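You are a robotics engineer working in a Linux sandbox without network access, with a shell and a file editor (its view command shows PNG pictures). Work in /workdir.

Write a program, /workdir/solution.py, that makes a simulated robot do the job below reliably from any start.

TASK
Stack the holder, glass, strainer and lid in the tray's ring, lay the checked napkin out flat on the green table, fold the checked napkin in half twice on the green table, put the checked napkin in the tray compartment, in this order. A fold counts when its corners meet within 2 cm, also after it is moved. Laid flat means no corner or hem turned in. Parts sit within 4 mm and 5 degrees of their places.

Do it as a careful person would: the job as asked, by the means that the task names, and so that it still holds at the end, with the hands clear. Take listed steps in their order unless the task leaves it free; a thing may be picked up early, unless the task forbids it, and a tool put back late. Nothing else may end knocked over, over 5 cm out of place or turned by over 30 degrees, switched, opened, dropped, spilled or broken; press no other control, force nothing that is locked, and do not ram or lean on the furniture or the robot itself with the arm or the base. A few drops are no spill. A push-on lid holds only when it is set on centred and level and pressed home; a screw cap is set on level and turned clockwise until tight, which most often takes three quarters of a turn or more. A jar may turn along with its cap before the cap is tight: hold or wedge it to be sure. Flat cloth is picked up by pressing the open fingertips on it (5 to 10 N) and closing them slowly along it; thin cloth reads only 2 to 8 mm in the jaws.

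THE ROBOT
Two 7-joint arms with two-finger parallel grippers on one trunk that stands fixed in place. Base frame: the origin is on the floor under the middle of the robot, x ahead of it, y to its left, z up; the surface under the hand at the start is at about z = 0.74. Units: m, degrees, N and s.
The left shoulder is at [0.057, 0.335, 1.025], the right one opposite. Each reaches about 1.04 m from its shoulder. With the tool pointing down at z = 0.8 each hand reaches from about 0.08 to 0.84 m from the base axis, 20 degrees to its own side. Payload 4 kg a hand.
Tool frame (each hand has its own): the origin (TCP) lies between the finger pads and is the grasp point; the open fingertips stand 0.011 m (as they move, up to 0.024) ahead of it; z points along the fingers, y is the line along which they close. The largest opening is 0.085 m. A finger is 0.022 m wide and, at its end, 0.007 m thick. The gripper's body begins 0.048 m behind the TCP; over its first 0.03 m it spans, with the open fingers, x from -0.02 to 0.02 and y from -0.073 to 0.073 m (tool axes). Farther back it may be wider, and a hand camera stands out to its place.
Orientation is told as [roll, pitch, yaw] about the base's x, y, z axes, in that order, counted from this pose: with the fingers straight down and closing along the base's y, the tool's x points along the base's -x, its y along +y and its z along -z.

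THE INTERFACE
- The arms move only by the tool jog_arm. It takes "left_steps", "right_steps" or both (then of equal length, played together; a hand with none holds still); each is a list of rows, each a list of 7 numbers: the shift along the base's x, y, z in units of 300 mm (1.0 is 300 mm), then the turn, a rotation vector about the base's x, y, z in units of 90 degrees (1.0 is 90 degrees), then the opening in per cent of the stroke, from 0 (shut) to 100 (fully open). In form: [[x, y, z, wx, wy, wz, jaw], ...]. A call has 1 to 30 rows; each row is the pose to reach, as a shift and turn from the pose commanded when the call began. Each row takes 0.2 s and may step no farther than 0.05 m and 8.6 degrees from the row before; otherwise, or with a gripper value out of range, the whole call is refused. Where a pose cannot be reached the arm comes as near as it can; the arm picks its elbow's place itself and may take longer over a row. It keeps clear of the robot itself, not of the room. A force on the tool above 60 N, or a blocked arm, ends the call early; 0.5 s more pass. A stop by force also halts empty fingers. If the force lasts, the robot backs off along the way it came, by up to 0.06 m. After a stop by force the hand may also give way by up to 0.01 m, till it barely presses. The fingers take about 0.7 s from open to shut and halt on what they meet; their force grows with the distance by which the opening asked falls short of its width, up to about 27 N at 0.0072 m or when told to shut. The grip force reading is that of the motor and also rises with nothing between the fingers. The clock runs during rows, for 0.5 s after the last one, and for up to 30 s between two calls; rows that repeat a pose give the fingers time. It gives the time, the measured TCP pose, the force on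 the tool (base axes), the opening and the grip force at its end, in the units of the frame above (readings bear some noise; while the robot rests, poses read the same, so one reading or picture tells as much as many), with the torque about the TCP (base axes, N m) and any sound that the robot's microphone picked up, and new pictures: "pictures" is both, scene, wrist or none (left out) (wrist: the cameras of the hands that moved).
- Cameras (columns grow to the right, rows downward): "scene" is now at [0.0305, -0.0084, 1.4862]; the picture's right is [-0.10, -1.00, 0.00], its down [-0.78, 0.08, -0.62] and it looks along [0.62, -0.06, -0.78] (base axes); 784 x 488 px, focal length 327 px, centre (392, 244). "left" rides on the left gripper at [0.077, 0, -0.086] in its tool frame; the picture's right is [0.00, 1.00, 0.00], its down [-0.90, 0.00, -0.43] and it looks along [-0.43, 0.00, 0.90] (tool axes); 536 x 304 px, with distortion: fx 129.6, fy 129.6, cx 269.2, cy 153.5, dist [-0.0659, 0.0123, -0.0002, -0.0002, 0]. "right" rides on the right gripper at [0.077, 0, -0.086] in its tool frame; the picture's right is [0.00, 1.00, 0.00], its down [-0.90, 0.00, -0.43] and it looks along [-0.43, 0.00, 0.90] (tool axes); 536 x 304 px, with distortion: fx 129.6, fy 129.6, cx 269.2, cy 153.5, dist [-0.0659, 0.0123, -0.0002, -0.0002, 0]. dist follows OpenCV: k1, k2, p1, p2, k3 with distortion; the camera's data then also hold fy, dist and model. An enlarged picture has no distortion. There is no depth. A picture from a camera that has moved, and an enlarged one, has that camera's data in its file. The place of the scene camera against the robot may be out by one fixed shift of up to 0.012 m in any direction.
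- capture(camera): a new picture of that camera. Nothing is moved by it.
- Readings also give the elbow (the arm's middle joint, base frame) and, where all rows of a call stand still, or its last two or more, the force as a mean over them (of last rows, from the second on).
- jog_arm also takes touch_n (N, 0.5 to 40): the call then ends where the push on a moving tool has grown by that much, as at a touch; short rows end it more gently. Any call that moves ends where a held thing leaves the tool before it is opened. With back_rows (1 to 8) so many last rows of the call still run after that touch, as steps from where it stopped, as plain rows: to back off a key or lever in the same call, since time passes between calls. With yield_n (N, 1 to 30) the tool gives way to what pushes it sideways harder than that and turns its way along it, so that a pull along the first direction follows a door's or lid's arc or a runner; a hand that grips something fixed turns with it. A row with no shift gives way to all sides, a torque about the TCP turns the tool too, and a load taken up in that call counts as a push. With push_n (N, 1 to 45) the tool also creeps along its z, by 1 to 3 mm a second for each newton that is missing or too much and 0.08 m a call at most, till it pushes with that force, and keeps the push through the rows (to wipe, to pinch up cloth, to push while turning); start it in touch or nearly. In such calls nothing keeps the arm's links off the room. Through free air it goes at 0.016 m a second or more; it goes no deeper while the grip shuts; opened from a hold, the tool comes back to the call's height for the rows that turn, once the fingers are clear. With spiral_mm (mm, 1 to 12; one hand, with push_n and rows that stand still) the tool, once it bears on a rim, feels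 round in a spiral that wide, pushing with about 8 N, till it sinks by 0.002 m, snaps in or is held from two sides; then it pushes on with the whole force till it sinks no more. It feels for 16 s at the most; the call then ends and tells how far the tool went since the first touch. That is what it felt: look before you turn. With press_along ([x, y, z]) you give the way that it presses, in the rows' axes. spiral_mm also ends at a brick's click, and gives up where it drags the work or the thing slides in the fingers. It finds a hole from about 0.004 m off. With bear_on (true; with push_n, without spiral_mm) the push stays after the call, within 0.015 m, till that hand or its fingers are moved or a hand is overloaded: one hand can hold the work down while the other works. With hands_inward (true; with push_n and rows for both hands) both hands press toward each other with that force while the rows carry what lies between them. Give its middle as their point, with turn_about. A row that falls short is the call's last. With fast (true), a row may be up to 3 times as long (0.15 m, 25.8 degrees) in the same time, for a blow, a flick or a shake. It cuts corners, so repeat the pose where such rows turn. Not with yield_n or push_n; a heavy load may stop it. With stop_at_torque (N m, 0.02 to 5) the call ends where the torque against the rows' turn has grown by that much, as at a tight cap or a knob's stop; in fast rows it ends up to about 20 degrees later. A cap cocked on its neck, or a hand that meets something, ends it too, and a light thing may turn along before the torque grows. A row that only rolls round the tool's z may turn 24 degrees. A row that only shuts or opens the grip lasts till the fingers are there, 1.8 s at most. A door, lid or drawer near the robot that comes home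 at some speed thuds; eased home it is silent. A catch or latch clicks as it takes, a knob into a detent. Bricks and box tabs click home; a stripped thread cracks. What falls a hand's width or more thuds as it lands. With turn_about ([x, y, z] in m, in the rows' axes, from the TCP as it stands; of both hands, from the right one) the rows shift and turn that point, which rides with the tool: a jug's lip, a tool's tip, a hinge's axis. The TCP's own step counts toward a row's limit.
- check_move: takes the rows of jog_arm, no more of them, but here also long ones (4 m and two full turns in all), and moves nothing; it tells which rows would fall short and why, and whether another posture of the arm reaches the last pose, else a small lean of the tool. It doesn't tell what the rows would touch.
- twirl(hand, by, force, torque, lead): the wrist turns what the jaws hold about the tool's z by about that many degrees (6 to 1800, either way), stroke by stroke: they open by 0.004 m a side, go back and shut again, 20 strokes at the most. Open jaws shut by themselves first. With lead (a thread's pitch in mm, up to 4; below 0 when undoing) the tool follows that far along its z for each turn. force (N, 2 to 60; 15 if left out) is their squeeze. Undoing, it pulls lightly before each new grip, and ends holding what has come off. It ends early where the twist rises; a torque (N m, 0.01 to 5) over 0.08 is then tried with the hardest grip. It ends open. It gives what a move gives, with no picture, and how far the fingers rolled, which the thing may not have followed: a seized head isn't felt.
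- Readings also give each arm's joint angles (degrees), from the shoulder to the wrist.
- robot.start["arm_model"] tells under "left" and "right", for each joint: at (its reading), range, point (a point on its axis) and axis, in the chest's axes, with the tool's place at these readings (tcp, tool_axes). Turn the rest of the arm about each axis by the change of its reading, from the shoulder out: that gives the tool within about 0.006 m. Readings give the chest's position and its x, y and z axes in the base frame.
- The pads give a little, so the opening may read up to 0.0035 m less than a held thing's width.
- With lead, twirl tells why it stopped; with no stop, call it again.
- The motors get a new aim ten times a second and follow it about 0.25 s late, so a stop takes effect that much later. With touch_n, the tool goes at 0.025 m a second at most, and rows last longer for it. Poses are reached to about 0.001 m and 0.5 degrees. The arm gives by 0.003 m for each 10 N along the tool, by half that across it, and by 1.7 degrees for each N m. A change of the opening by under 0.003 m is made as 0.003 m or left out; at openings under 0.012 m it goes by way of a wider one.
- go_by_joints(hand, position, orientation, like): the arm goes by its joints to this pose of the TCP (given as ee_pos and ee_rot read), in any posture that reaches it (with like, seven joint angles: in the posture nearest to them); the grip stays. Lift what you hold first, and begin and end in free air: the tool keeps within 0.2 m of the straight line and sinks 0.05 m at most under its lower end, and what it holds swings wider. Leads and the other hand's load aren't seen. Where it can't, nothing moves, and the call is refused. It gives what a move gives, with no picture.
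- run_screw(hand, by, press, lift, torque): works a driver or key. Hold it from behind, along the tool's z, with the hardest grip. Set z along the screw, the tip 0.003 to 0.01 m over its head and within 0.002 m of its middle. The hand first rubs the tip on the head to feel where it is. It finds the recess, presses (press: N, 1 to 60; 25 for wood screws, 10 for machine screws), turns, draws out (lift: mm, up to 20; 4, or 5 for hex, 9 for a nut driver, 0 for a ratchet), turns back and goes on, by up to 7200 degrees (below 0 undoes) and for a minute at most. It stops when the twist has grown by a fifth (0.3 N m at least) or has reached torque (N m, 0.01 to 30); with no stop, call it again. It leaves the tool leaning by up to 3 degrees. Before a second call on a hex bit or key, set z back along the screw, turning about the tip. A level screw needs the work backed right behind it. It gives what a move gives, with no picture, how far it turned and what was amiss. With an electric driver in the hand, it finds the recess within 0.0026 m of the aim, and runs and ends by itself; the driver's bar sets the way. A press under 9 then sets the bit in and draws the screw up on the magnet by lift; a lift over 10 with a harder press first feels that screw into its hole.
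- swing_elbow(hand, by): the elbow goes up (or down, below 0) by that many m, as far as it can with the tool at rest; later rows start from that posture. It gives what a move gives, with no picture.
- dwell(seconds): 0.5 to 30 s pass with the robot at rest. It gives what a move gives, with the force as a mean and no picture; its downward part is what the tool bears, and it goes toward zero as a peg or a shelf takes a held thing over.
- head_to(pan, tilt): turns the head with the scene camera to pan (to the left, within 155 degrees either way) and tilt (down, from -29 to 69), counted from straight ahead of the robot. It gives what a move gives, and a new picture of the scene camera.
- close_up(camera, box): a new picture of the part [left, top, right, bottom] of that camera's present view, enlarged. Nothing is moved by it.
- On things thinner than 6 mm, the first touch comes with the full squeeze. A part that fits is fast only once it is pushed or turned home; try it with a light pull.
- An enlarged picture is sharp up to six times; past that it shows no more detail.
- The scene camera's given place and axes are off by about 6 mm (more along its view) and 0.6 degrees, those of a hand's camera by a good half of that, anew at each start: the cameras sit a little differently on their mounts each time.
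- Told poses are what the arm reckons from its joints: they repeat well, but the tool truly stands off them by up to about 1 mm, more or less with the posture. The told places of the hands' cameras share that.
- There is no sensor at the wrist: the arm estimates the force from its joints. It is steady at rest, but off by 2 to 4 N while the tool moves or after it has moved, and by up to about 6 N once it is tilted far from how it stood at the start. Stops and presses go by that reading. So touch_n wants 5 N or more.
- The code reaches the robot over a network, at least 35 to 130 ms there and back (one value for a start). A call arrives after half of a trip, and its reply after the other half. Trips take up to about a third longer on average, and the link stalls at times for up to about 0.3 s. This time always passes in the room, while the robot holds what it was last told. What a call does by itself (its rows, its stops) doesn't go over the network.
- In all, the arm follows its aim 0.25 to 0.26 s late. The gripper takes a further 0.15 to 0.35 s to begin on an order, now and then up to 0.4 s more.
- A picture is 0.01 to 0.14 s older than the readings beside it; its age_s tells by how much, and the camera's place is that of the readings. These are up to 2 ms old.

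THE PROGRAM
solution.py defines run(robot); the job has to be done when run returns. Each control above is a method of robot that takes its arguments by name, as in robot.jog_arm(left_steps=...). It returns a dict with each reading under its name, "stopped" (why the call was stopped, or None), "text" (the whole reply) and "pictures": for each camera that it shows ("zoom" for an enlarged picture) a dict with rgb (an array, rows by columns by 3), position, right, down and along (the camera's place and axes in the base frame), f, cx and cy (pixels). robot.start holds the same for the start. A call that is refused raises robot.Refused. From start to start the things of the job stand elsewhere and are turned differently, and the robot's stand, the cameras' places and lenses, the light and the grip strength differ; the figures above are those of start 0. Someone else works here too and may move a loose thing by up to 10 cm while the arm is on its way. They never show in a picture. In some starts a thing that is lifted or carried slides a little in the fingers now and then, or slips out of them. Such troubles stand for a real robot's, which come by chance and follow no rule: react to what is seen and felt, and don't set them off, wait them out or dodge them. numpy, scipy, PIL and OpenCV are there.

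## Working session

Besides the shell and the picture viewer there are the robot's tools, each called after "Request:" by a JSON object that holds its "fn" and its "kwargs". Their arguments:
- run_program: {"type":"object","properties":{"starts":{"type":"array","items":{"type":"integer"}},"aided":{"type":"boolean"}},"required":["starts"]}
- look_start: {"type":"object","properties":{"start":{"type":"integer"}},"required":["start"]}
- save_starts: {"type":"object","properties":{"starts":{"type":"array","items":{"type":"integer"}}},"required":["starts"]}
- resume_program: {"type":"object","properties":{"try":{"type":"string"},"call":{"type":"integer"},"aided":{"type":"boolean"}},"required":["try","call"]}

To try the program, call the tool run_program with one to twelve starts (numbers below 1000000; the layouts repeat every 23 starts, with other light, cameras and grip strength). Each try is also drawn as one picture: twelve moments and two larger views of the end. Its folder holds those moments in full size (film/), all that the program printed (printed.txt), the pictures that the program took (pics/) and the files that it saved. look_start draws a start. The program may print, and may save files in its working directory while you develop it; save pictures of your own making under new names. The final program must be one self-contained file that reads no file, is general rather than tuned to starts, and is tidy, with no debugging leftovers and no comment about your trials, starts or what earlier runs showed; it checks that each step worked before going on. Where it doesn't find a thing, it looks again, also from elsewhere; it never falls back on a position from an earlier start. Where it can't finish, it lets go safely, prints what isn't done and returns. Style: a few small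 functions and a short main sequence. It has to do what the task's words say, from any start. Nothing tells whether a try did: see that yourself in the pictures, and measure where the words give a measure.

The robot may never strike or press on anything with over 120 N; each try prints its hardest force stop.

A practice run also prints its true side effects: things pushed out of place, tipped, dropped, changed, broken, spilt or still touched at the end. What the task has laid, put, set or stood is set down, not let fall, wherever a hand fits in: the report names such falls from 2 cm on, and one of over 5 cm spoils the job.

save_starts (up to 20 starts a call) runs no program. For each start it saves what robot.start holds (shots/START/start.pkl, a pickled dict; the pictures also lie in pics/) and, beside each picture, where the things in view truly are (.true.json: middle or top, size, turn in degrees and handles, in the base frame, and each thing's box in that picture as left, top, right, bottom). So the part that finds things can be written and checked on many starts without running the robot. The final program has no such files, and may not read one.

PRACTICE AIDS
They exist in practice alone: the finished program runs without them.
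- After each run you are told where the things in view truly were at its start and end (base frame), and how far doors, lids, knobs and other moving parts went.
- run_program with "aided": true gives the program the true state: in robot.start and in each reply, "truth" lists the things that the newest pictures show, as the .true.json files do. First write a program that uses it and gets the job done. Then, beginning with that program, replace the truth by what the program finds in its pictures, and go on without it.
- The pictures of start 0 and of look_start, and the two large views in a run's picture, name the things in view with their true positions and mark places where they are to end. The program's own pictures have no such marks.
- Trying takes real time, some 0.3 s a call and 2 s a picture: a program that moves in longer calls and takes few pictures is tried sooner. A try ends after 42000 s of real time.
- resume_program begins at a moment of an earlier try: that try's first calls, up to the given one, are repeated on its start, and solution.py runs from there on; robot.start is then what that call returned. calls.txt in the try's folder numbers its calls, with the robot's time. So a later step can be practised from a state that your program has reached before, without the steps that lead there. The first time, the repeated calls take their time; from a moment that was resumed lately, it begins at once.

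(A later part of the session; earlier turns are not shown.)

```bash
cd /workdir/src && cat stack.py
```

```text
# ---------------------------------------------------------------- stacking

CRUISE = 0.90
LOOKOUTS = [(0.02, 0.23), (0.02, 0), (0, 0.4), (0.18, 0.15), (-0.12, 0.23), (0, -0.23)]
LIKELY, SURE = 0.2, 0.28


def hand_points(position, axes, width):
    """Points on the outside of the gripper and its camera."""
    tip, half = fingertips(width), width / 2
    slices = [(0.011, half + 0.007, tip), (0.011, half + 0.012, tip - 0.018), (0.012, half + 0.024, tip - 0.036),
              (0.02, half + 0.031, -0.048), (0.02, 0.073, -0.078), (0.04, 0.06, -0.11), (0.045, 0.045, -0.16)]
    points = [(i * x, j * y, z) for x, y, z in slices for i in (-1, 0, 1) for j in (-1, 1)]
    points += [(i * 0.011, j * half, tip) for i in (-1, 1) for j in (-1, 1)]
    points += [(i * 0.02, j, -0.048) for i in (-1, 0, 1) for j in (-0.02, 0, 0.02)]
    points += [(i * x, j, z) for i in (-1, 1) for x, z in ((0.06, -0.07), (0.095, -0.085)) for j in (-0.022, 0.022)]
    return position + np.array(points) @ axes.T


def clearance(position, axes, width, things):
    points = hand_points(position, axes, width)
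    return min([thing.gap(points) for thing in things] + [points[:, 2].min() - TABLE + 0.005])


def wall_gap(tray, points):
    """Distance from the nearest of these points to the tray's walls."""
    local = (points - on_tray(tray, np.zeros(3))) @ turn(UP, tray[2])
    walls = [np.abs((np.abs(local - middle) - size / 2)[:, :2].max(1)) for middle, size in
             ((0, TRAY_SIZE - 0.007), (COMPARTMENT, COMPARTMENT_SIZE + 0.007))]
    return np.maximum(np.minimum(*walls) - 0.008, local[:, 2] - TRAY_SIZE[2]).min()


def opening(hold, play=0.024):
    return min(STROKE, hold.width + play)


def grip_at(part, axes, hold):
    """Where the TCP has to be to hold the part."""
    return part.foot + part.axis * hold.height - axes[:, 2] * (fingertips(hold.width) - hold.depth)


def above(position, axes):
    """The point at cruising height from which the fingers come in along their own line."""
    return position - axes[:, 2] * max(0.05, (CRUISE - position[2]) / -axes[2, 2])


def turn_between(axes, other):
    return np.degrees(Rotation.from_matrix(axes @ other.T).magnitude())


def cheapest(options):
    return min(options, key=lambda option: option[0], default=(np.inf, None))


def carried(part, foot, spin):
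    """The turn that stands the part upright and then spins it, and the part standing on foot after that."""
    rotation = turn(UP, spin) @ align(part.axis, UP)
    return rotation, Sighting(part.shape, foot, UP, handle=None if part.handle is None else rotation @ part.handle)


def laid_down(shape, place, tilt, way):
    """The part on the tray's floor at place, its top leaning this way by tilt."""
    axis = turn(leftward(way), tilt) @ UP
    return Sighting(shape, level(place - axis * shape.height / 2) + UP * (FLOOR - shape.lowest(axis)), axis)


class Planner:
    """Chooses how the left hand takes a part and puts it down: clear of the others, and unlike the grips that missed."""

    def __init__(self, tray, stack, others, missed):
        self.tray, self.stack, self.others, self.missed = tray, stack, others, missed

    def grips(self, part, hold, pitch, now):
        """Yields (cost, tool axes) for the ways in which the fingers get at the part at this angle to its axis."""
        for yaw in np.arange(0, 360, 10) + heading(align(part.axis, UP) @ now[:, 1]) - 90:
            axes = align(UP, part.axis) @ tool(yaw, pitch)
            position, lean = grip_at(part, axes, hold), angle(axes[:, 2], -UP)
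            if lean < 50 and reachable("left", position, axes) and reachable("left", above(position, axes), axes):
                path = [position - back * axes[:, 2] for back in (0, 0.025, 0.05)]
                room = min(min(clearance(p, axes, opening(hold), self.others),
                               part.handle_gap(hand_points(p, axes, hold.width)) + 0.004) for p in path)
                cost = 0.5 * max(0, lean - 20) + 0.05 * abs(twist("left", position, axes)) + 0.15 * turn_between(axes, now)
                cost += 9000 * max(0, 0.005 - wall_gap(self.tray, hand_points(position, axes, opening(hold))))
                cost += 150 * sum(turn_between(axes, other) < 16 for other in self.missed)
                if room > 0.002:
                    yield cost + 6000 * max(0, 0.014 - room), axes

    def placing(self, part, axes, seat):
        """The least awkward spin with which the hand can stand the part on seat, and its cost."""
        best, hold = (np.inf, None), part.shape.hold
        for spin in np.arange(0, 360, 10) + bearing("left", seat) - 180 - yaw_of(align(part.axis, UP) @ axes):
            rotation, placed = carried(part, seat, spin)
            position, there = grip_at(placed, rotation @ axes, hold), rotation @ axes
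            cost = 0.3 * abs(twist("left", position, there))
            if placed.handle is not None:
                outward = placed.handle @ towards(self.tray[2])
                cost += 200 * max(0, outward - 0.8, -0.4 - outward)
            if cost < best[0] and reachable("left", position + 0.06 * UP, there):
                room = clearance(position, there, hold.width + 0.012, self.stack)
                best = cheapest([best, (cost + 6000 * max(0, 0.008 - room), spin)])
        return best

    def stacking(self, part, seat, now):
        """Tool axes with which the part can be both taken and stacked, and their cost."""
        options = [(cost + abs(pitch), axes) for pitch in (15, 20, 25, 30, 40, 50, 55, -15, -30, -45, -55)
                   for cost, axes in self.grips(part, part.shape.hold, pitch, now)]
        best = np.inf, None
        for cost, axes in sorted(options, key=lambda option: option[0]):
            if cost < best[0]:
                best = cheapest([best, (cost + self.placing(part, axes, seat)[0], axes)])
        return best

    def turning(self, part, seat, now):
        """How to take a part that lies badly and lay it better in the empty compartment.

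        Gives the cost, and the tool axes for taking it, those for laying it, and the part as laid.
        """
        shape, place, options = part.shape, on_tray(self.tray, COMPARTMENT), []
        takes = {pitch: cheapest((cost + 60 * abs(axes[2, 1]), axes) for cost, axes in self.grips(part, shape.waist, pitch, now))
                 for pitch in range(-180, 180, 15)}
        for tilt, aside in product(shape.leave, (-135, -105, -75, 75, 105, 135)):
            if tilt < max(91, angle(part.axis, UP) - 30):
                way = towards(bearing("left", place) + aside)
                laid, rested = laid_down(shape, place, tilt, way), laid_down(shape, place, shape.lying[0] * (tilt > 70), way)
                after = tilt + min(200, self.stacking(rested, seat, now)[0])
                options += [(cost + more + after + 60 * abs(there[2, 1]), (axes, there, laid))
                            for pitch, (cost, axes) in takes.items() if axes is not None
                            for more, there in self.grips(laid, shape.waist, pitch, axes)
                            if part.handle is None or (there @ axes.T @ part.handle)[2] > -0.3]
        return cheapest(options)


def near_line(point, a, b, distance=0.11):
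    point, a, b = level(point), level(a), level(b)
    t = np.clip((point - a) @ (b - a) / ((b - a) @ (b - a) + 1e-9), 0, 1)
    return norm(a + t * (b - a) - point) < distance


class Stacker:
    """Builds the stack with the left hand."""

    def __init__(self, arms, eyes, tray):
        self.arms, self.eyes, self.tray = arms, eyes, tray
        self.stack, self.loose, self.missed, self.turning = [], {}, [], None

    def seat(self, shape):
        return level(self.stack[0].foot + self.stack[-1].foot) / 2 + UP * (FLOOR + shape.seat)

    def rise(self):
        position, axes = self.arms.pose("left")
        height = max([CRUISE] + [part.top[2] + 0.05 for part in self.stack])
        if position[2] < height - 0.003:
            back = position - 0.03 * axes[:, 2]
            self.arms.go({"left": [(back,), (level(back) + UP * max(height, back[2]),)]})

    def find_ring(self):
        """Looks closely at either end of the tray for the ring, which is the bottom of the stack."""
        for end in (0, 180, 0, 180):
            tray = self.tray + [0, 0, end]
            place = on_tray(tray, RING_PLACE)
            axes = tool(bearing("left", place) - 180, 15)
            self.rise()
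            self.arms.travel({"left": (place - 0.09 * axes[:, 2], axes)})
            views = [self.eyes.look("left", place, 0.075)]
            ring = measure(Sighting(RING, place, UP), views, np.diag([0.003, 0.003, 0.0001]), 0.002 * np.eye(3)[:2])
            if ring.score > 0.45:
                self.eyes.shift_scene(level(ring.foot - place))
                self.tray, self.stack = tray + level(ring.foot - place), [ring]
                return
            if end:
                self.rise()
                self.tray = survey(self.arms, self.eyes)
        raise Trouble("the tray's ring is not to be seen")

    def follow_tray(self):
        """Looks whether the tray has been moved, and if so reckons with the stack in its new place."""
        tray = tray_now(self.eyes, self.tray)
        shift = on_tray(tray, RING_PLACE) - on_tray(self.tray, RING_PLACE)
        if norm(shift) > 0.006:
            self.tray = tray
            self.stack = [Sighting(part.shape, part.foot + shift, UP, part.score, part.handle) for part in self.stack]

    def others(self, shape):
        return [part for other, part in self.loose.items() if other is not shape] + self.stack

    def look_around(self, around, half):
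        """Notes the loose parts that show near this point and are not known yet."""
        views, wanted = self.eyes.both(around, half), PARTS[len(self.stack) - 1:]
        for shape in wanted[::-1]:
            if shape not in self.loose:
                part = spot(shape, views, around, 1.7 * half, None, self.others(shape))
                if part.score > (0.8 * LIKELY if shape is wanted[0] else SURE):
                    self.loose[shape] = part

    def find(self, shape, lookouts):
        """Looks from one lookout after another, beside the tray and over it, until the part is seen."""
        for _ in LOOKOUTS:
            if shape not in self.loose:
                around = np.append(self.tray[:2] + next(lookouts), TABLE + 0.04)
                self.rise()
                self.arms.travel({"left": aloft("left", around + 0.03 * towards(-270), tool(-270), 0.96)})
                self.look_around(around, 0.17)
        if shape not in self.loose:
            raise Trouble(f"the {shape.name} is not to be seen")
        return self.loose[shape]

    def planner(self, shape):
        return Planner(self.tray, self.stack, self.others(shape), self.missed)

    def choose_grip(self, part):
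        """The hold and tool axes to stack the part with, else to turn it over with, else only to look at it from."""
        planner, seat, now = self.planner(part.shape), self.seat(part.shape), self.arms.pose("left")[1]
        cost, axes = planner.stacking(part, seat, now)
        if cost > 200:
            detour, self.turning = planner.turning(part, seat, now)
            if detour < cost + 30:
                return part.shape.waist, self.turning[0]
        if axes is not None:
            return part.shape.hold, axes
        return None, within_reach("left", part.middle + 0.15 * UP, tool(bearing("left", part.middle) - 180))

    def approach(self, shape):
        """Brings the open fingers right over the part, looking until it is where it was thought to be."""
        checked, lookouts = False, cycle(LOOKOUTS)
        for _ in range(14):
            part, (here, now) = self.find(shape, lookouts), self.arms.pose("left")
            hold, axes = self.choose_grip(part)
            position = grip_at(part, axes, hold or shape.hold)
            ready = position - axes[:, 2] * (hold.back if hold else 0.12)
            if hold and checked and norm(here - ready) < 0.008 and turn_between(axes, now) < 6:
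                return part, hold, axes
            if norm(np.cross(here - ready, axes[:, 2])) > 0.03 or turn_between(axes, now) > 25:
                self.rise()
                ready = above(position, axes)
            self.arms.travel({"left": (ready, axes)}, jaw=100 * opening(hold or shape.hold) / STROKE)
            seen = self.loose[shape] = spot(shape, self.eyes.both(part.middle), part.middle, 0.06, part, self.stack)
            checked = seen.score > SURE or seen.score > LIKELY and seen.near(part)
            if seen.score < LIKELY:
                self.loose.clear()
        raise Trouble(f"the hand finds no way to take the {shape.name}")

    def pick(self, part, hold, axes):
        """Takes the part; tells whether that worked."""
        position = grip_at(part, axes, hold)
        self.arms.move("left", position - hold.back * axes[:, 2], axes)
        if self.arms.move("left", position, axes, touch_n=8):
            return False
        self.arms.move("left", jaw=0)
        return abs(self.arms.width("left") - hold.width + 0.0007) < 0.003

    def turn_over(self, part):
        """Carries the held part to the tray's empty compartment and lays it down there as planned."""
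        (position, _), (_, axes, laid) = self.arms.pose("left"), self.turning
        goal = grip_at(laid, axes, part.shape.waist)
        tops = [other.top[2] + 0.065 for other in self.others(part.shape) if near_line(other.middle, position, goal)]
        height = max([position[2] + 0.055, goal[2] + 0.055, *tops])
        self.arms.move("left", level(position) + UP * height)
        self.arms.travel({"left": (level(goal) + UP * height, axes)})
        self.arms.move("left", goal + 0.015 * UP, axes)
        self.arms.move("left", goal - 0.01 * UP, step=0.004, touch_n=6)

    def place(self, part):
        """Carries the held part to the stack and stands it on its seat; if that fails, back to where it was."""
        arms, shape, seat = self.arms, part.shape, self.seat(part.shape)
        position, axes = arms.pose("left")
        over = level(seat) + UP * (self.stack[-1].top[2] + 0.018)
        tops = [other.top[2] + 0.02 for other in self.others(shape) if near_line(other.middle, part.foot, over)]
        height = max([over[2], part.foot[2] + 0.035, *tops])
        spin = self.planner(shape).placing(part, axes, seat)[1]
        if spin is None:
            return
        rotation, placed = carried(part, over, spin)
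        lifted = position + UP * (height - part.foot[2] - shape.lowest(part.axis))
        goal = over + rotation @ (position - part.foot)
        arms.move("left", lifted)
        arms.travel({"left": (goal + UP * (height - over[2]), rotation @ axes)})
        if height > over[2] + 0.004:
            arms.move("left", goal, rotation @ axes)
        if not any(self.line_up(placed) and self.lower(placed) for _ in range(3)):
            arms.move("left", goal + UP * (height - over[2]))
            arms.travel({"left": (lifted, axes)})
            arms.move("left", position - 0.01 * UP, step=0.004, touch_n=6)

    def line_up(self, placed):
        """Looks how the part sits in the fingers and brings it upright to where it should be; tells if that worked."""
        shape, over = placed.shape, placed.foot
        for doubt in (1, 1, 2, 1):
            if self.arms.width("left") < shape.hold.width - 0.012:
                raise Slipped(f"the {shape.name} has slipped out")
            position, axes = self.arms.pose("left")
            shift = doubt * np.array([0.006 * axes[:, 0], 0.0015 * axes[:, 1], 0.006 * axes[:, 2]])
            swivel = doubt * np.array([0.03 * axes[:, 0], 0.17 * axes[:, 1]])
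            part = measure(placed, self.eyes.both(placed.middle), shift, swivel)
            if part.score > 0.23:
                rotation = align(part.axis, UP) if angle(part.axis, UP) > 2 else np.eye(3)
                pivot = part.foot + part.axis * shape.height * 0.75
                self.arms.move("left", over + UP * shape.height * 0.75 + rotation @ (position - pivot), rotation @ axes)
                if norm(level(part.foot - over)) < 0.003 and angle(part.axis, UP) < 3:
                    return True
        return False

    def lower(self, part):
        """Lowers the part until it touches, feeling for the ring if need be; tells whether it got home."""
        position = self.arms.pose("left")[0]
        home = position + UP * (FLOOR + part.shape.seat - part.foot[2])
        self.arms.move("left", position - 0.008 * UP)
        self.arms.move("left", home - 0.008 * UP, step=0.003, touch_n=6)
        if part.shape is HOLDER and 0.004 < self.arms.pose("left")[0][2] - home[2] < 0.012:
            self.arms.go({"left": [()] * 3}, push_n=8, press_along=[0, 0, -1], spiral_mm=3)
        if self.arms.pose("left")[0][2] - home[2] < 0.0045:
            return True
        self.arms.move("left", position)
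        return False

    def release(self, hold):
        self.arms.move("left", jaw=100 * opening(hold, 0.018) / STROKE)
        position, axes = self.arms.pose("left")
        self.arms.move("left", position - axes[:, 2] * (hold.back + 0.023))

    def seated(self, shape):
        """Looks for the part that was let go, and counts it to the stack if it sits right."""
        meant = Sighting(shape, self.seat(shape), UP)
        self.loose.pop(shape, None)
        below = level(self.arms.pose("left")[0]) + UP * (TABLE + 0.04)
        if norm(level(below - meant.foot)) < 0.1:
            part = measure(meant, self.eyes.both(meant.middle), 0.003 * np.eye(3), 0.04 * np.eye(3)[:2])
            aside, high = norm(level(part.middle - meant.middle)), abs(part.middle[2] - meant.middle[2])
            if part.score > 0.33 and aside < 0.003 and high < 0.003 and angle(part.axis, UP) < 6.5:
                self.stack.append(Sighting(shape, part.middle - UP * shape.height / 2, UP, part.score, part.handle))
                return True
            if part.score > 0.33:
                self.loose[shape] = part
                return False
        self.rise()
        self.look_around(below, 0.14)
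        return False

    def add(self, shape):
        for _ in range(10):
            part, hold, axes = self.approach(shape)
            self.missed.append(axes)
            with suppress(Slipped):
                if self.pick(part, hold, axes):
                    self.missed.clear()
                    self.follow_tray()
                    (self.place if hold is shape.hold else self.turn_over)(part)
            self.release(hold)
            self.follow_tray()
            if self.seated(shape):
                return
        raise Trouble(f"the {shape.name} is not on the stack")

    def build(self):
        self.find_ring()
        for shape in PARTS:
            self.add(shape)
        self.rise()

    def check(self):
        """Looks once more whether the lid is on top of the stack."""
        lid = self.stack[-1]
        seen = measure(lid, [self.eyes.look("scene", lid.middle, 0.1)], np.diag([0.003, 0.003, 0.001]), 0.05 * np.eye(3)[:2])
        if seen.score < 0.26 or norm(seen.top - lid.top) > 0.006:
            raise Trouble("the stack does not stand as it was built")
```

```bash
cd /workdir/src && cat napkin.py fold.py main.py
```

```text
# ---------------------------------------------------------------- seeing the napkin

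SIDE = 0.314
CHECK = 0.0291
CLOTH = TABLE + 0.001


class Napkin:
    """The napkin's outline, with its corners in the order near left, near right, far right, far left.

    Places on the cloth are counted in checks, with whole numbers on the red stripes.
    """

    def __init__(self, view, outline):
        self.view, self.outline = view, outline
        self.share = cv2.contourArea(np.float32(outline[:, :2])) / SIDE ** 2
        hull = outline[cv2.convexHull(np.float32(outline[:, :2]), returnPoints=False)[:, 0]]
        quads = [widest_quad(hull, start) for start in range(0, 90, 15)]
        corners = max(quads, key=lambda quad: cv2.contourArea(np.float32(quad[:, :2])))
        self.centre = corners.mean(0)
        diagonals = np.array([towards(135 + 90 * k) for k in range(4)])
        self.corners = max((np.roll(corners, k, 0) for k in range(4)),
                           key=lambda c: (unit(c - self.centre) * diagonals).sum() - 8 * max(0, 0.24 - norm(c[1] - c[2])))

    def span(self, point, way):
        """Where the line through point along way enters and leaves the cloth."""
        near = self.outline[np.abs((self.outline - point) @ leftward(way)) < 0.012]
        along = (near - point) @ way
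        middle = (along.min() + along.max()) / 2
        return point + way * np.median(along[along < middle]), point + way * np.median(along[along >= middle])

    def ruler(self, k):
        """Points along the side from corner k, and the count of checks at each."""
        a, b = self.corners[k], self.corners[(k + 1) % 4]
        way, t = unit(b - a), np.arange(0, norm(b - a), 0.001)
        points = a + t[:, None] * way
        red = stripes(self.view, points, leftward(way))
        wave = (red - red.mean()) * np.exp(-2j * np.pi * t / CHECK) * np.clip(np.minimum(t, t[-1] - t) / 0.008, 0, 1)
        return points, t / CHECK + np.unwrap(np.angle(gaussian_filter1d(wave, 20, mode="constant"))) / (2 * np.pi)

    def middle_mark(self, k):
        """Where between two stripes the middle of this side and of the opposite one falls."""
        marks = [sign * self.ruler(side)[1][[0, -1]].mean() for sign, side in ((1, k), (-1, (k + 2) % 4))]
        return np.angle(np.exp(2j * np.pi * np.array(marks)).sum()) / (2 * np.pi)

    def halfway(self, k, mark):
        """The point near the middle of the side from corner k where the checks show this mark."""
        points, checks = self.ruler(k)
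        return points[np.abs(checks - mark - np.round(checks[[0, -1]].mean() - mark)).argmin()]

    def sharpness(self, k):
        """How far corner k stands out from the hems beside it; a corner that is turned in is blunt."""
        near = self.outline[np.abs(norm(self.outline - self.corners[k]) - 0.014) < 0.002] - self.corners[k]
        inward = unit(inset(self.corners, k, 1) - self.corners[k])
        sides = [near[near @ leftward(inward) * sign > 0] @ inward for sign in (1, -1)]
        return np.mean([side.mean() if len(side) else 0 for side in sides])

    def flat(self):
        """Whether the whole area, all the checks along each hem and four sharp corners show."""
        return self.share > 0.955 and all(np.ptp(self.ruler(k)[1]) > 10.4 and self.sharpness(k) > 0.0072 for k in range(4))

    def still_in(self, view):
        """Whether a newer view shows no table where the cloth was."""
        inside = self.outline + 0.007 * unit(self.centre - self.outline)
        return np.mean(redness(view.sample(view.project(inside))) < 0.1) < 0.07


def inset(corners, k, depth):
    return corners[k] + depth * (unit(corners[(k + 1) % 4] - corners[k]) + unit(corners[k - 1] - corners[k]))


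def widest_quad(hull, start):
    """Four points of the hull, anticlockwise, that enclose as much as any near them."""
    quad = np.array([hull[(hull @ towards(start + 90 * k)).argmax()] for k in range(4)])
    for k in list(range(4)) * 3:
        quad[k] = hull[(hull @ leftward(quad[k - 1] - quad[(k + 1) % 4])).argmax()]
    return quad


def spot_napkin(view, z=CLOTH):
    """The patch of red checks, if all of it is in view."""
    red = redness(view.image)
    cloth = cv2.morphologyEx(np.uint8((red > 0.17) & (blueness(view.image) > -0.14)), cv2.MORPH_OPEN, np.ones((5, 5)))
    checks = np.uint8((red > 0.75) & (cloth > 0))
    count, labels = cv2.connectedComponents(cloth)
    votes = np.bincount(labels[checks > 0], minlength=count)
    if votes.max() < 150:
        return None
    patch = np.uint8(labels == votes.argmax())
    pixels = max(cv2.findContours(patch, cv2.RETR_EXTERNAL, cv2.CHAIN_APPROX_NONE)[0], key=len)[:, 0]
    outline = view.onto(pixels, z)
    unchecked = cv2.distanceTransform(1 - checks, cv2.DIST_L2, 3)[patch > 0].max() / view.scale(outline[0])
    if pixels.min() < 2 or (pixels.max(0) > np.array(patch.shape[::-1]) - 3).any() or unchecked > 0.05:
        return None
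    return Napkin(view, outline)


def stripes(view, points, aside):
    """How red the cloth is beside each point, over the width of one check."""
    band = points[:, None] + np.arange(0.01, 0.01 + CHECK, 0.002)[:, None] * aside
    return np.nan_to_num(redness(view.sample(view.project(band)))).mean(1)


def way_to_mark(view, point, way, aside, mark):
    """How far it is along way from point to the nearest place where the checks show this mark."""
    t = np.arange(-1, 1, 0.02)
    wave = stripes(view, point + CHECK * t[:, None] * way, aside) * (1 + np.cos(np.pi * t))
    return CHECK * np.angle((wave * np.exp(2j * np.pi * (t + mark))).sum()) / (2 * np.pi)


def cloth_edge(view, point, inward):
    """Where the cloth begins on the line through point; None if that is not near."""
    t = np.arange(-0.016, 0.0161, 0.0005)
    band = point + t[:, None, None] * inward + np.linspace(-0.018, 0.018, 13)[:, None] * leftward(inward)
    red = redness(view.sample(view.project(band)))
    table = np.median(red[:4])
    covered = (red > table + 0.13).mean(1)
    if not abs(table) < 0.12 or covered[:4].mean() > 0.2 or covered[-4:].mean() < 0.8:
        return None
    return point + inward * (t[-1] - 0.0005 * covered.sum())


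def table_front(view, tray):
    """The x of the table's near edge to the right of the tray."""
    grid = plan_grid(0.002, TABLE, (0.15, tray[1] - 0.5), (tray[0], tray[1] - 0.15))
    green = np.abs(redness(view.sample(view.project(grid)))) < 0.12
    solid = cv2.erode(np.uint8(green), np.ones((9, 1)), anchor=(0, 0)).mean(1) > 0.3
    return grid[solid.argmax(), 0, 0]


# ---------------------------------------------------------------- handling the napkin

HOVER = 0.92
NEAR, FAR = (0, 1), (3, 2)
SPLAY = (14, -12)
TRAIL = 0.12


def parked(tray):
    """Where the hands wait, out of the scene camera's way to the right of the tray."""
    return {"left": (np.array([tray[0] - 0.1, max(0.1, tray[1]), 0.96]), tool(-255)),
            "right": (np.array([tray[0] - 0.085, min(-0.45, tray[1] - 0.54), 0.96]), tool(-255))}


def touching(point, axes, jaw, height):
    """The pose that has the fingertips' lowest edge at this height over point."""
    edge = fingertips(jaw / 100 * STROKE) * axes[:, 2] - 0.011 * np.clip(axes[2, 0] / 0.04, -1, 1) * axes[:, 0]
    edge -= 0.007 * np.clip(axes[2, 1] / 0.1, -1, 1) * axes[:, 1]
    return level(point) + UP * height - edge, axes, jaw


def abreast(points):
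    """Holds (point, axes) for two hands that stand side by side and close across the line between them."""
    way = points[1] - points[0]
    return {h: (p, within_reach(h, p + 0.045 * UP, tool(heading(way) - 180, pitch), -leftward(way)))
            for h, p, pitch in zip(HANDS, points, SPLAY)}


def towing(start, ahead, end):
    """Points on a smooth way from start to end, each with the heading of a napkin that trails behind it."""
    t = np.linspace(0, 1, 200)[:, None]
    lead = min(0.1, (end[1] - start[1]) / 3)
    out, bend = start + lead * ahead, np.array([end[0] - lead / 5, start[1] + lead, 0])
    points = level((1 - t) ** 3 * start + 3 * t * (1 - t) ** 2 * out + 3 * t ** 2 * (1 - t) * bend + t ** 3 * end)
    way = [(points[0], heading(ahead))]
    for before, point in zip(points, points[1:]):
        ahead = unit(point - before + TRAIL * ahead)
        if norm(point - way[-1][0]) > 0.016:
            way.append((point, heading(ahead)))
    return way + [(points[-1], heading(ahead))]


class Folder:
    """Spreads, folds and puts away the napkin with both hands."""

    def __init__(self, arms, eyes, tray):
        self.arms, self.eyes, self.tray = arms, eyes, tray
        self.park = parked(tray)
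        self.stand_back()
        self.front = table_front(eyes.look("scene"), tray)
        self.left = min(on_tray(tray, TRAY_SIZE * [i, j, 0] / 2)[1] for i in (-1, 1) for j in (-1, 1))
        self.middle = np.array([self.front + 0.21, self.left - 0.21, CLOTH])
        self.napkin = self.marks = None

    def tips(self, hand):
        position, axes = self.arms.pose(hand)
        return position + TIP * axes[:, 2]

    def stand_back(self):
        """Takes both hands up and out of the scene camera's way."""
        arms = self.arms
        arms.go({h: [aloft(h, self.tips(h), arms.pose(h)[1], HOVER)] for h in HANDS if self.tips(h)[2] < HOVER - 0.01})
        if not all(arms.arrived(h, *self.park[h]) for h in HANDS):
            arms.travel(self.park)

    def look(self):
        """Finds the napkin; if need be in a wider view, and with the hands farther aside."""
        for aside in (0, 0.14):
            self.park = {h: (p + [0, side * aside, 0], axes) for side, (h, (p, axes)) in zip((1, -1), self.park.items())}
            self.stand_back()
            for half in (0.22, 0.34, 0.5):
                self.napkin = spot_napkin(self.eyes.look("scene", self.middle, half), self.middle[2])
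                if self.napkin:
                    return self.napkin
        raise Trouble("the napkin is not to be seen")

    def hover(self, holds, jaw, height):
        """Brings the fingertips to this height over the holds."""
        if max(norm(level(self.tips(h) - point)) for h, (point, _) in holds.items()) > 0.08:
            self.arms.travel({h: aloft(h, *hold, HOVER) for h, hold in holds.items()}, jaw=jaw)
        self.arms.go({h: [touching(*hold, jaw, height)] for h, hold in holds.items()})

    def press_on(self, holds, jaw, force):
        """Sets the fingertips on the cloth; gives the options that keep them pressed there, or None if it was moved."""
        self.hover(holds, jaw, 0.785)
        if not self.napkin.still_in(self.eyes.look("scene", self.napkin.centre, 0.22)):
            return None
        offset = max(0.0, *(self.arms.state[h + "_force"][2] for h in holds))
        self.arms.go({h: [touching(*hold, jaw, TABLE + 0.004)] for h, hold in holds.items()}, step=0.021)
        return dict(push_n=force + offset, press_along=[0, 0, -1])

    def drag(self, pair, depth, goal):
        """Presses shut fingertips on the cloth this deep inside two corners and slides them to goal(corners, k)."""
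        for _ in range(3):
            corners = self.look().corners
            starts, ends = [inset(corners, k, depth) for k in pair], [goal(corners, k) for k in pair]
            yaw = np.clip(heading(starts[1] - starts[0]), -115, -65) - 180
            close = min(norm(starts[1] - starts[0]), norm(ends[1] - ends[0])) < 0.22
            holds = {}
            for h, a, b, pitch in zip(HANDS, starts, ends, (18, -12) if close else (6, -6)):
                farthest = max(a, b, key=lambda p: norm(p - SHOULDER[h]))
                holds[h] = a, within_reach(h, farthest + 0.04 * UP, tool(yaw, pitch))
            pressing = self.press_on(holds, 0, 6)
            if pressing:
                self.arms.go({h: [()] * 3 for h in HANDS}, **pressing)
                self.arms.go({h: [(self.arms.pose(h)[0] + level(b - a),)] for h, a, b in zip(HANDS, starts, ends)},
                             step=0.015, **pressing)
                return

    def lay_flat(self):
        """Pulls the corners out into a square beside the tray. A push inward first rolls out what is tucked under."""
        deep, wide = SIDE + 0.015, SIDE + 0.004
        square = np.array([[0, 0, 0], [0, -wide, 0], [deep, -wide, 0], [deep, 0, 0]]) + [self.front + 0.025, self.left - 0.038, CLOTH]
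        self.drag(NEAR, 0.02, lambda corners, k: inset(square, k, 0.02))
        for pair in (FAR, NEAR, FAR, NEAR, FAR):
            self.drag(pair, 0.045, lambda corners, k: inset(corners, k, 0.07))
            self.drag(pair, 0.02, lambda corners, k: inset(square, k, 0.02))
            if self.look().flat():
                self.marks = self.napkin.middle_mark(1), self.napkin.middle_mark(0)
                return
        raise Trouble("the napkin does not lie flat")

    def pinch(self, holds, jaw, toward=np.zeros(3)):
        """Gathers a ridge of cloth in each hand; tells whether all hold some. The hands can follow one finger."""
        arms = self.arms
        pressing = self.press_on(holds, jaw, 8)
        if not pressing:
            return False
        for stage in ((jaw, *range(jaw, 25, -8), 26), (18, 18)):
            paths = {h: [] for h in holds}
            for h, (_, axes) in holds.items():
                tip = arms.pose(h)[0] + axes[:, 2] * fingertips(arms.jaw[h] / 100 * STROKE)
                for k, narrower in enumerate(stage):
                    # A row without a shift would wait for the fingers.
                    nudge = 0.001 * level(axes[:, 0]) * (k % 2 == 0)
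                    follow = toward * (arms.jaw[h] - narrower) / 200 * STROKE
                    paths[h].append((tip + nudge + follow - axes[:, 2] * fingertips(narrower / 100 * STROKE), axes, narrower))
            with suppress(Slipped):
                arms.go(paths, **pressing)
        with suppress(Slipped):
            arms.go({h: [(arms.pose(h)[0] + 0.003 * UP,), (None, None, 0)] for h in holds})
        if min(arms.width(h) for h in holds) > 0.0008:
            return True
        self.let_go(np.zeros(3), holds)
        return False

    def swing(self, stations, pull=0.0):
        """Carries the held edge through stations of (middle, height, heading, left roll, right roll)."""
        half = (norm(level(self.tips("right") - self.tips("left"))) + pull) / 2
        while stations:
            paths = {h: [] for h in HANDS}
            for middle, height, way, *rolls in stations:
                for h, side, pitch, roll in zip(HANDS, (-1, 1), SPLAY, rolls):
                    axes = turn(towards(way), roll) @ tool(way - 180, pitch)
                    paths[h].append(aloft(h, middle + side * half * towards(way), axes, TABLE + height))
            if not self.arms.go(paths, step=0.035):
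                return
            here = self.held_edge()[0]
            stations = stations[np.argmin([norm(level(middle) + UP * (TABLE + height) - here) for middle, height, *_ in stations]) + 1:]
        raise Trouble("the hands cannot carry the napkin all the way")

    def held_edge(self):
        left, right = self.tips("left"), self.tips("right")
        return (left + right) / 2, heading(right - left)

    def let_go(self, ahead, hands=HANDS):
        """Opens the fingers, keeping the one over the cloth where it is, and draws them off."""
        steps = [(ahead * jaw / 200 * STROKE + 0.001 * k * UP, jaw) for k, jaw in enumerate((15, 30, 30, 30), 1)]
        steps.append((0.02 * ahead + 0.045 * UP, 30))
        self.arms.go({h: [(self.arms.pose(h)[0] + shift, None, jaw) for shift, jaw in steps] for h in hands})

    def sight(self, ends, mark, jaw):
        """Measures both ends of a fold line with the hands' cameras; None if the cloth does not end there."""
        way = unit(ends[1] - ends[0])
        self.hover(abreast([end - 0.035 * way for end in ends]), jaw, 0.81)
        found = []
        for hand, end, inward in zip(HANDS, ends, (way, -way)):
            view = self.eyes.look(hand, end + 0.015 * inward, 0.05)
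            found.append(cloth_edge(view, end + leftward(way) * way_to_mark(view, end, leftward(way), inward, mark), inward))
        return None if any(end is None for end in found) else found

    def take_across(self, ends, mark, insets, jaw):
        """Pinches both ends of a fold line and lifts them until the two halves hang; tells whether that worked."""
        ends = self.sight(ends, mark, jaw)
        if ends is None:
            return False
        way = unit(ends[1] - ends[0])
        if not self.pinch(abreast((ends[0] + insets[0] * way, ends[1] - insets[1] * way)), jaw):
            return False
        middle, way = self.held_edge()
        self.swing([(middle, height, way, 0, 0) for height in (0.03, 0.175)], pull=0.003)
        return True

    def check_size(self, share, what):
        if abs(self.look().share / share - 1) > 0.12:
            raise Trouble(f"{what} has not come out even")

    def fold_once(self):
        """Lifts the middle line and lays the hanging halves down with the crease towards the tray.

        The half that comes to lie below is left a little longer, so that the next pinch takes both layers.
        """
        for _ in range(3):
            mark = self.marks[0] - 0.0025 / CHECK
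            left, right = self.napkin.halfway(3, -mark), self.napkin.halfway(1, mark)
            if self.take_across(self.napkin.span(left, unit(right - left)), mark, (0.006, 0.006), 42):
                break
            self.lay_flat()
        else:
            raise Trouble("the fingers do not get hold of the napkin")
        middle, way = self.held_edge()
        end, ahead = np.array([self.front + 0.03 + SIDE / 2, min(self.left - 0.09, -0.13), TABLE]), towards(90)
        self.swing([((middle + end - 0.19 * ahead) / 2, 0.175, way / 2, -20, -5),
                    (end - 0.19 * ahead, 0.175, 0, -35, -10), (end - 0.155 * ahead, 0.14, 0, -35, -12),
                    (end - 0.08 * ahead, 0.08, 0, -30, -20), (end, 0.012, 0, -25, -25)])
        self.let_go(ahead)
        self.check_size(1 / 2, "the first fold")

    def fold_again(self):
        """Lifts the middle of the folded strip and lays its halves down with the crease towards the robot."""
        for _ in range(3):
            napkin, mark = self.napkin, self.marks[1] - 0.001 / CHECK
            ends = napkin.span(napkin.halfway(1, mark), -leftward(unit(napkin.corners[3] - napkin.corners[0])))
            if self.take_across(ends, mark, (0.002, 0.0035), 50):
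                break
            self.look()
        else:
            raise Trouble("the fingers do not get hold of the napkin")
        end, ahead = np.array([on_tray(self.tray, COMPARTMENT)[0] - 0.015, self.held_edge()[0][1], TABLE]), towards(180)
        self.swing([(end - back * ahead, height, -90, roll, roll) for back, height, roll in
                    ((0.215, 0.175, 0), (0.18, 0.14, 5), (0.105, 0.08, 15), (0.025, 0.016, 25), (0, 0.014, 25))])
        self.let_go(ahead)
        self.check_size(1 / 4, "the second fold")

    def scoop(self, ahead):
        """Takes the middle of the crease that faces about this way with the left hand; gives the way it truly faces."""
        for _ in range(3):
            corners = self.napkin.corners
            ahead = max(-leftward(unit(np.roll(corners, -1, 0) - corners)), key=lambda outward: outward @ ahead)
            edge, axes = self.napkin.span(self.napkin.centre, ahead)[1], tool(heading(ahead) + 90)
            axes = within_reach("left", edge + 0.04 * UP, axes, ahead)
            self.hover({"left": (edge, axes)}, 50, 0.81)
            edge = cloth_edge(self.eyes.look("left", edge, 0.05), edge, -ahead)
            if edge is not None and self.pinch({"left": (edge + 0.003 * ahead, axes)}, 50, -ahead):
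                return ahead
            self.look()
        raise Trouble("the fingers do not get hold of the folded napkin")

    def tow(self, ahead):
        """Draws the napkin over the table and the tray's rim. It stays low, as its halves would shift if it hung."""
        end = on_tray(self.tray, COMPARTMENT + [-0.011, 0.068, 0])
        places = [self.left - 0.12, self.left - 0.07, self.left - 0.03, self.left + 0.05, end[1] - 0.04, end[1]]
        path = []
        for k, (point, way) in enumerate(towing(self.tips("left"), ahead, end)):
            axes = turn(towards(way + 90), np.interp(k, [0, 2, 9], [0, 10, 20])) @ tool(way + 90)
            path.append(aloft("left", point, axes, TABLE + np.interp(point[1], places, [0.012, 0.04, 0.06, 0.06, 0.035, 0.018])))
        if self.arms.go({"left": path}, step=0.03):
            raise Trouble("the hand cannot draw the napkin all the way")
        self.let_go(towards(90), ["left"])

    def put_away(self):
        ahead = towards(180)
        for _ in range(3):
            try:
                self.tow(self.scoop(ahead))
                break
            except Slipped:
                ahead = towards(yaw_of(self.arms.pose("left")[1]) - 90)
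                self.let_go(ahead, ["left"])
                self.look()
        self.middle = on_tray(self.tray, COMPARTMENT + 0.012 * UP)
        self.park["left"] = self.middle + [-0.05, 0.3, 0.22], tool(-255)
        corners = (self.look().corners - self.middle) @ turn(UP, self.tray[2])
        if (np.abs(corners) > COMPARTMENT_SIZE / 2).any() or abs(4 * self.napkin.share - 1) > 0.2:
            raise Trouble("the napkin does not lie folded in the compartment")


# ---------------------------------------------------------------- the job

def let_go_safely(arms):
    """Sets down whatever the hands hold and lifts them clear."""
    holding = [h for h in HANDS if arms.jaw[h] < 1 and arms.width(h) > 0.0008]
    with suppress(Slipped):
        arms.go({h: [(level(arms.pose(h)[0]) + UP * (TABLE + 0.03),)] for h in holding}, step=0.005, touch_n=6)
    arms.go({h: [(None, None, min(100, 100 * (arms.width(h) + 0.02) / STROKE))] for h in holding})
    arms.go({h: [(arms.pose(h)[0] + UP * max(0, 0.96 - arms.pose(h)[0][2]),)] for h in HANDS})


def steps(arms, eyes):
    """Does the job, pausing after each of its steps."""
    stacker = Stacker(arms, eyes, survey(arms, eyes))
    yield stacker.build()
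    folder = Folder(arms, eyes, stacker.tray)
    yield folder.lay_flat()
    yield folder.fold_once()
    yield folder.fold_again()
    yield folder.put_away()
    yield stacker.check()


def run(robot):
    arms = Arms(robot)
    left_to_do = ["the stack", "laying the napkin flat", "the first fold", "the second fold", "putting the napkin away",
                  "the last check of the stack"]
    try:
        for _ in steps(arms, Eyes(robot, arms)):
            left_to_do.pop(0)
        print("The job is done.")
    except (Trouble, robot.Refused) as trouble:
        print(f"Stopped: {trouble}. Not done: {', '.join(left_to_do)}.")
        let_go_safely(arms)
```

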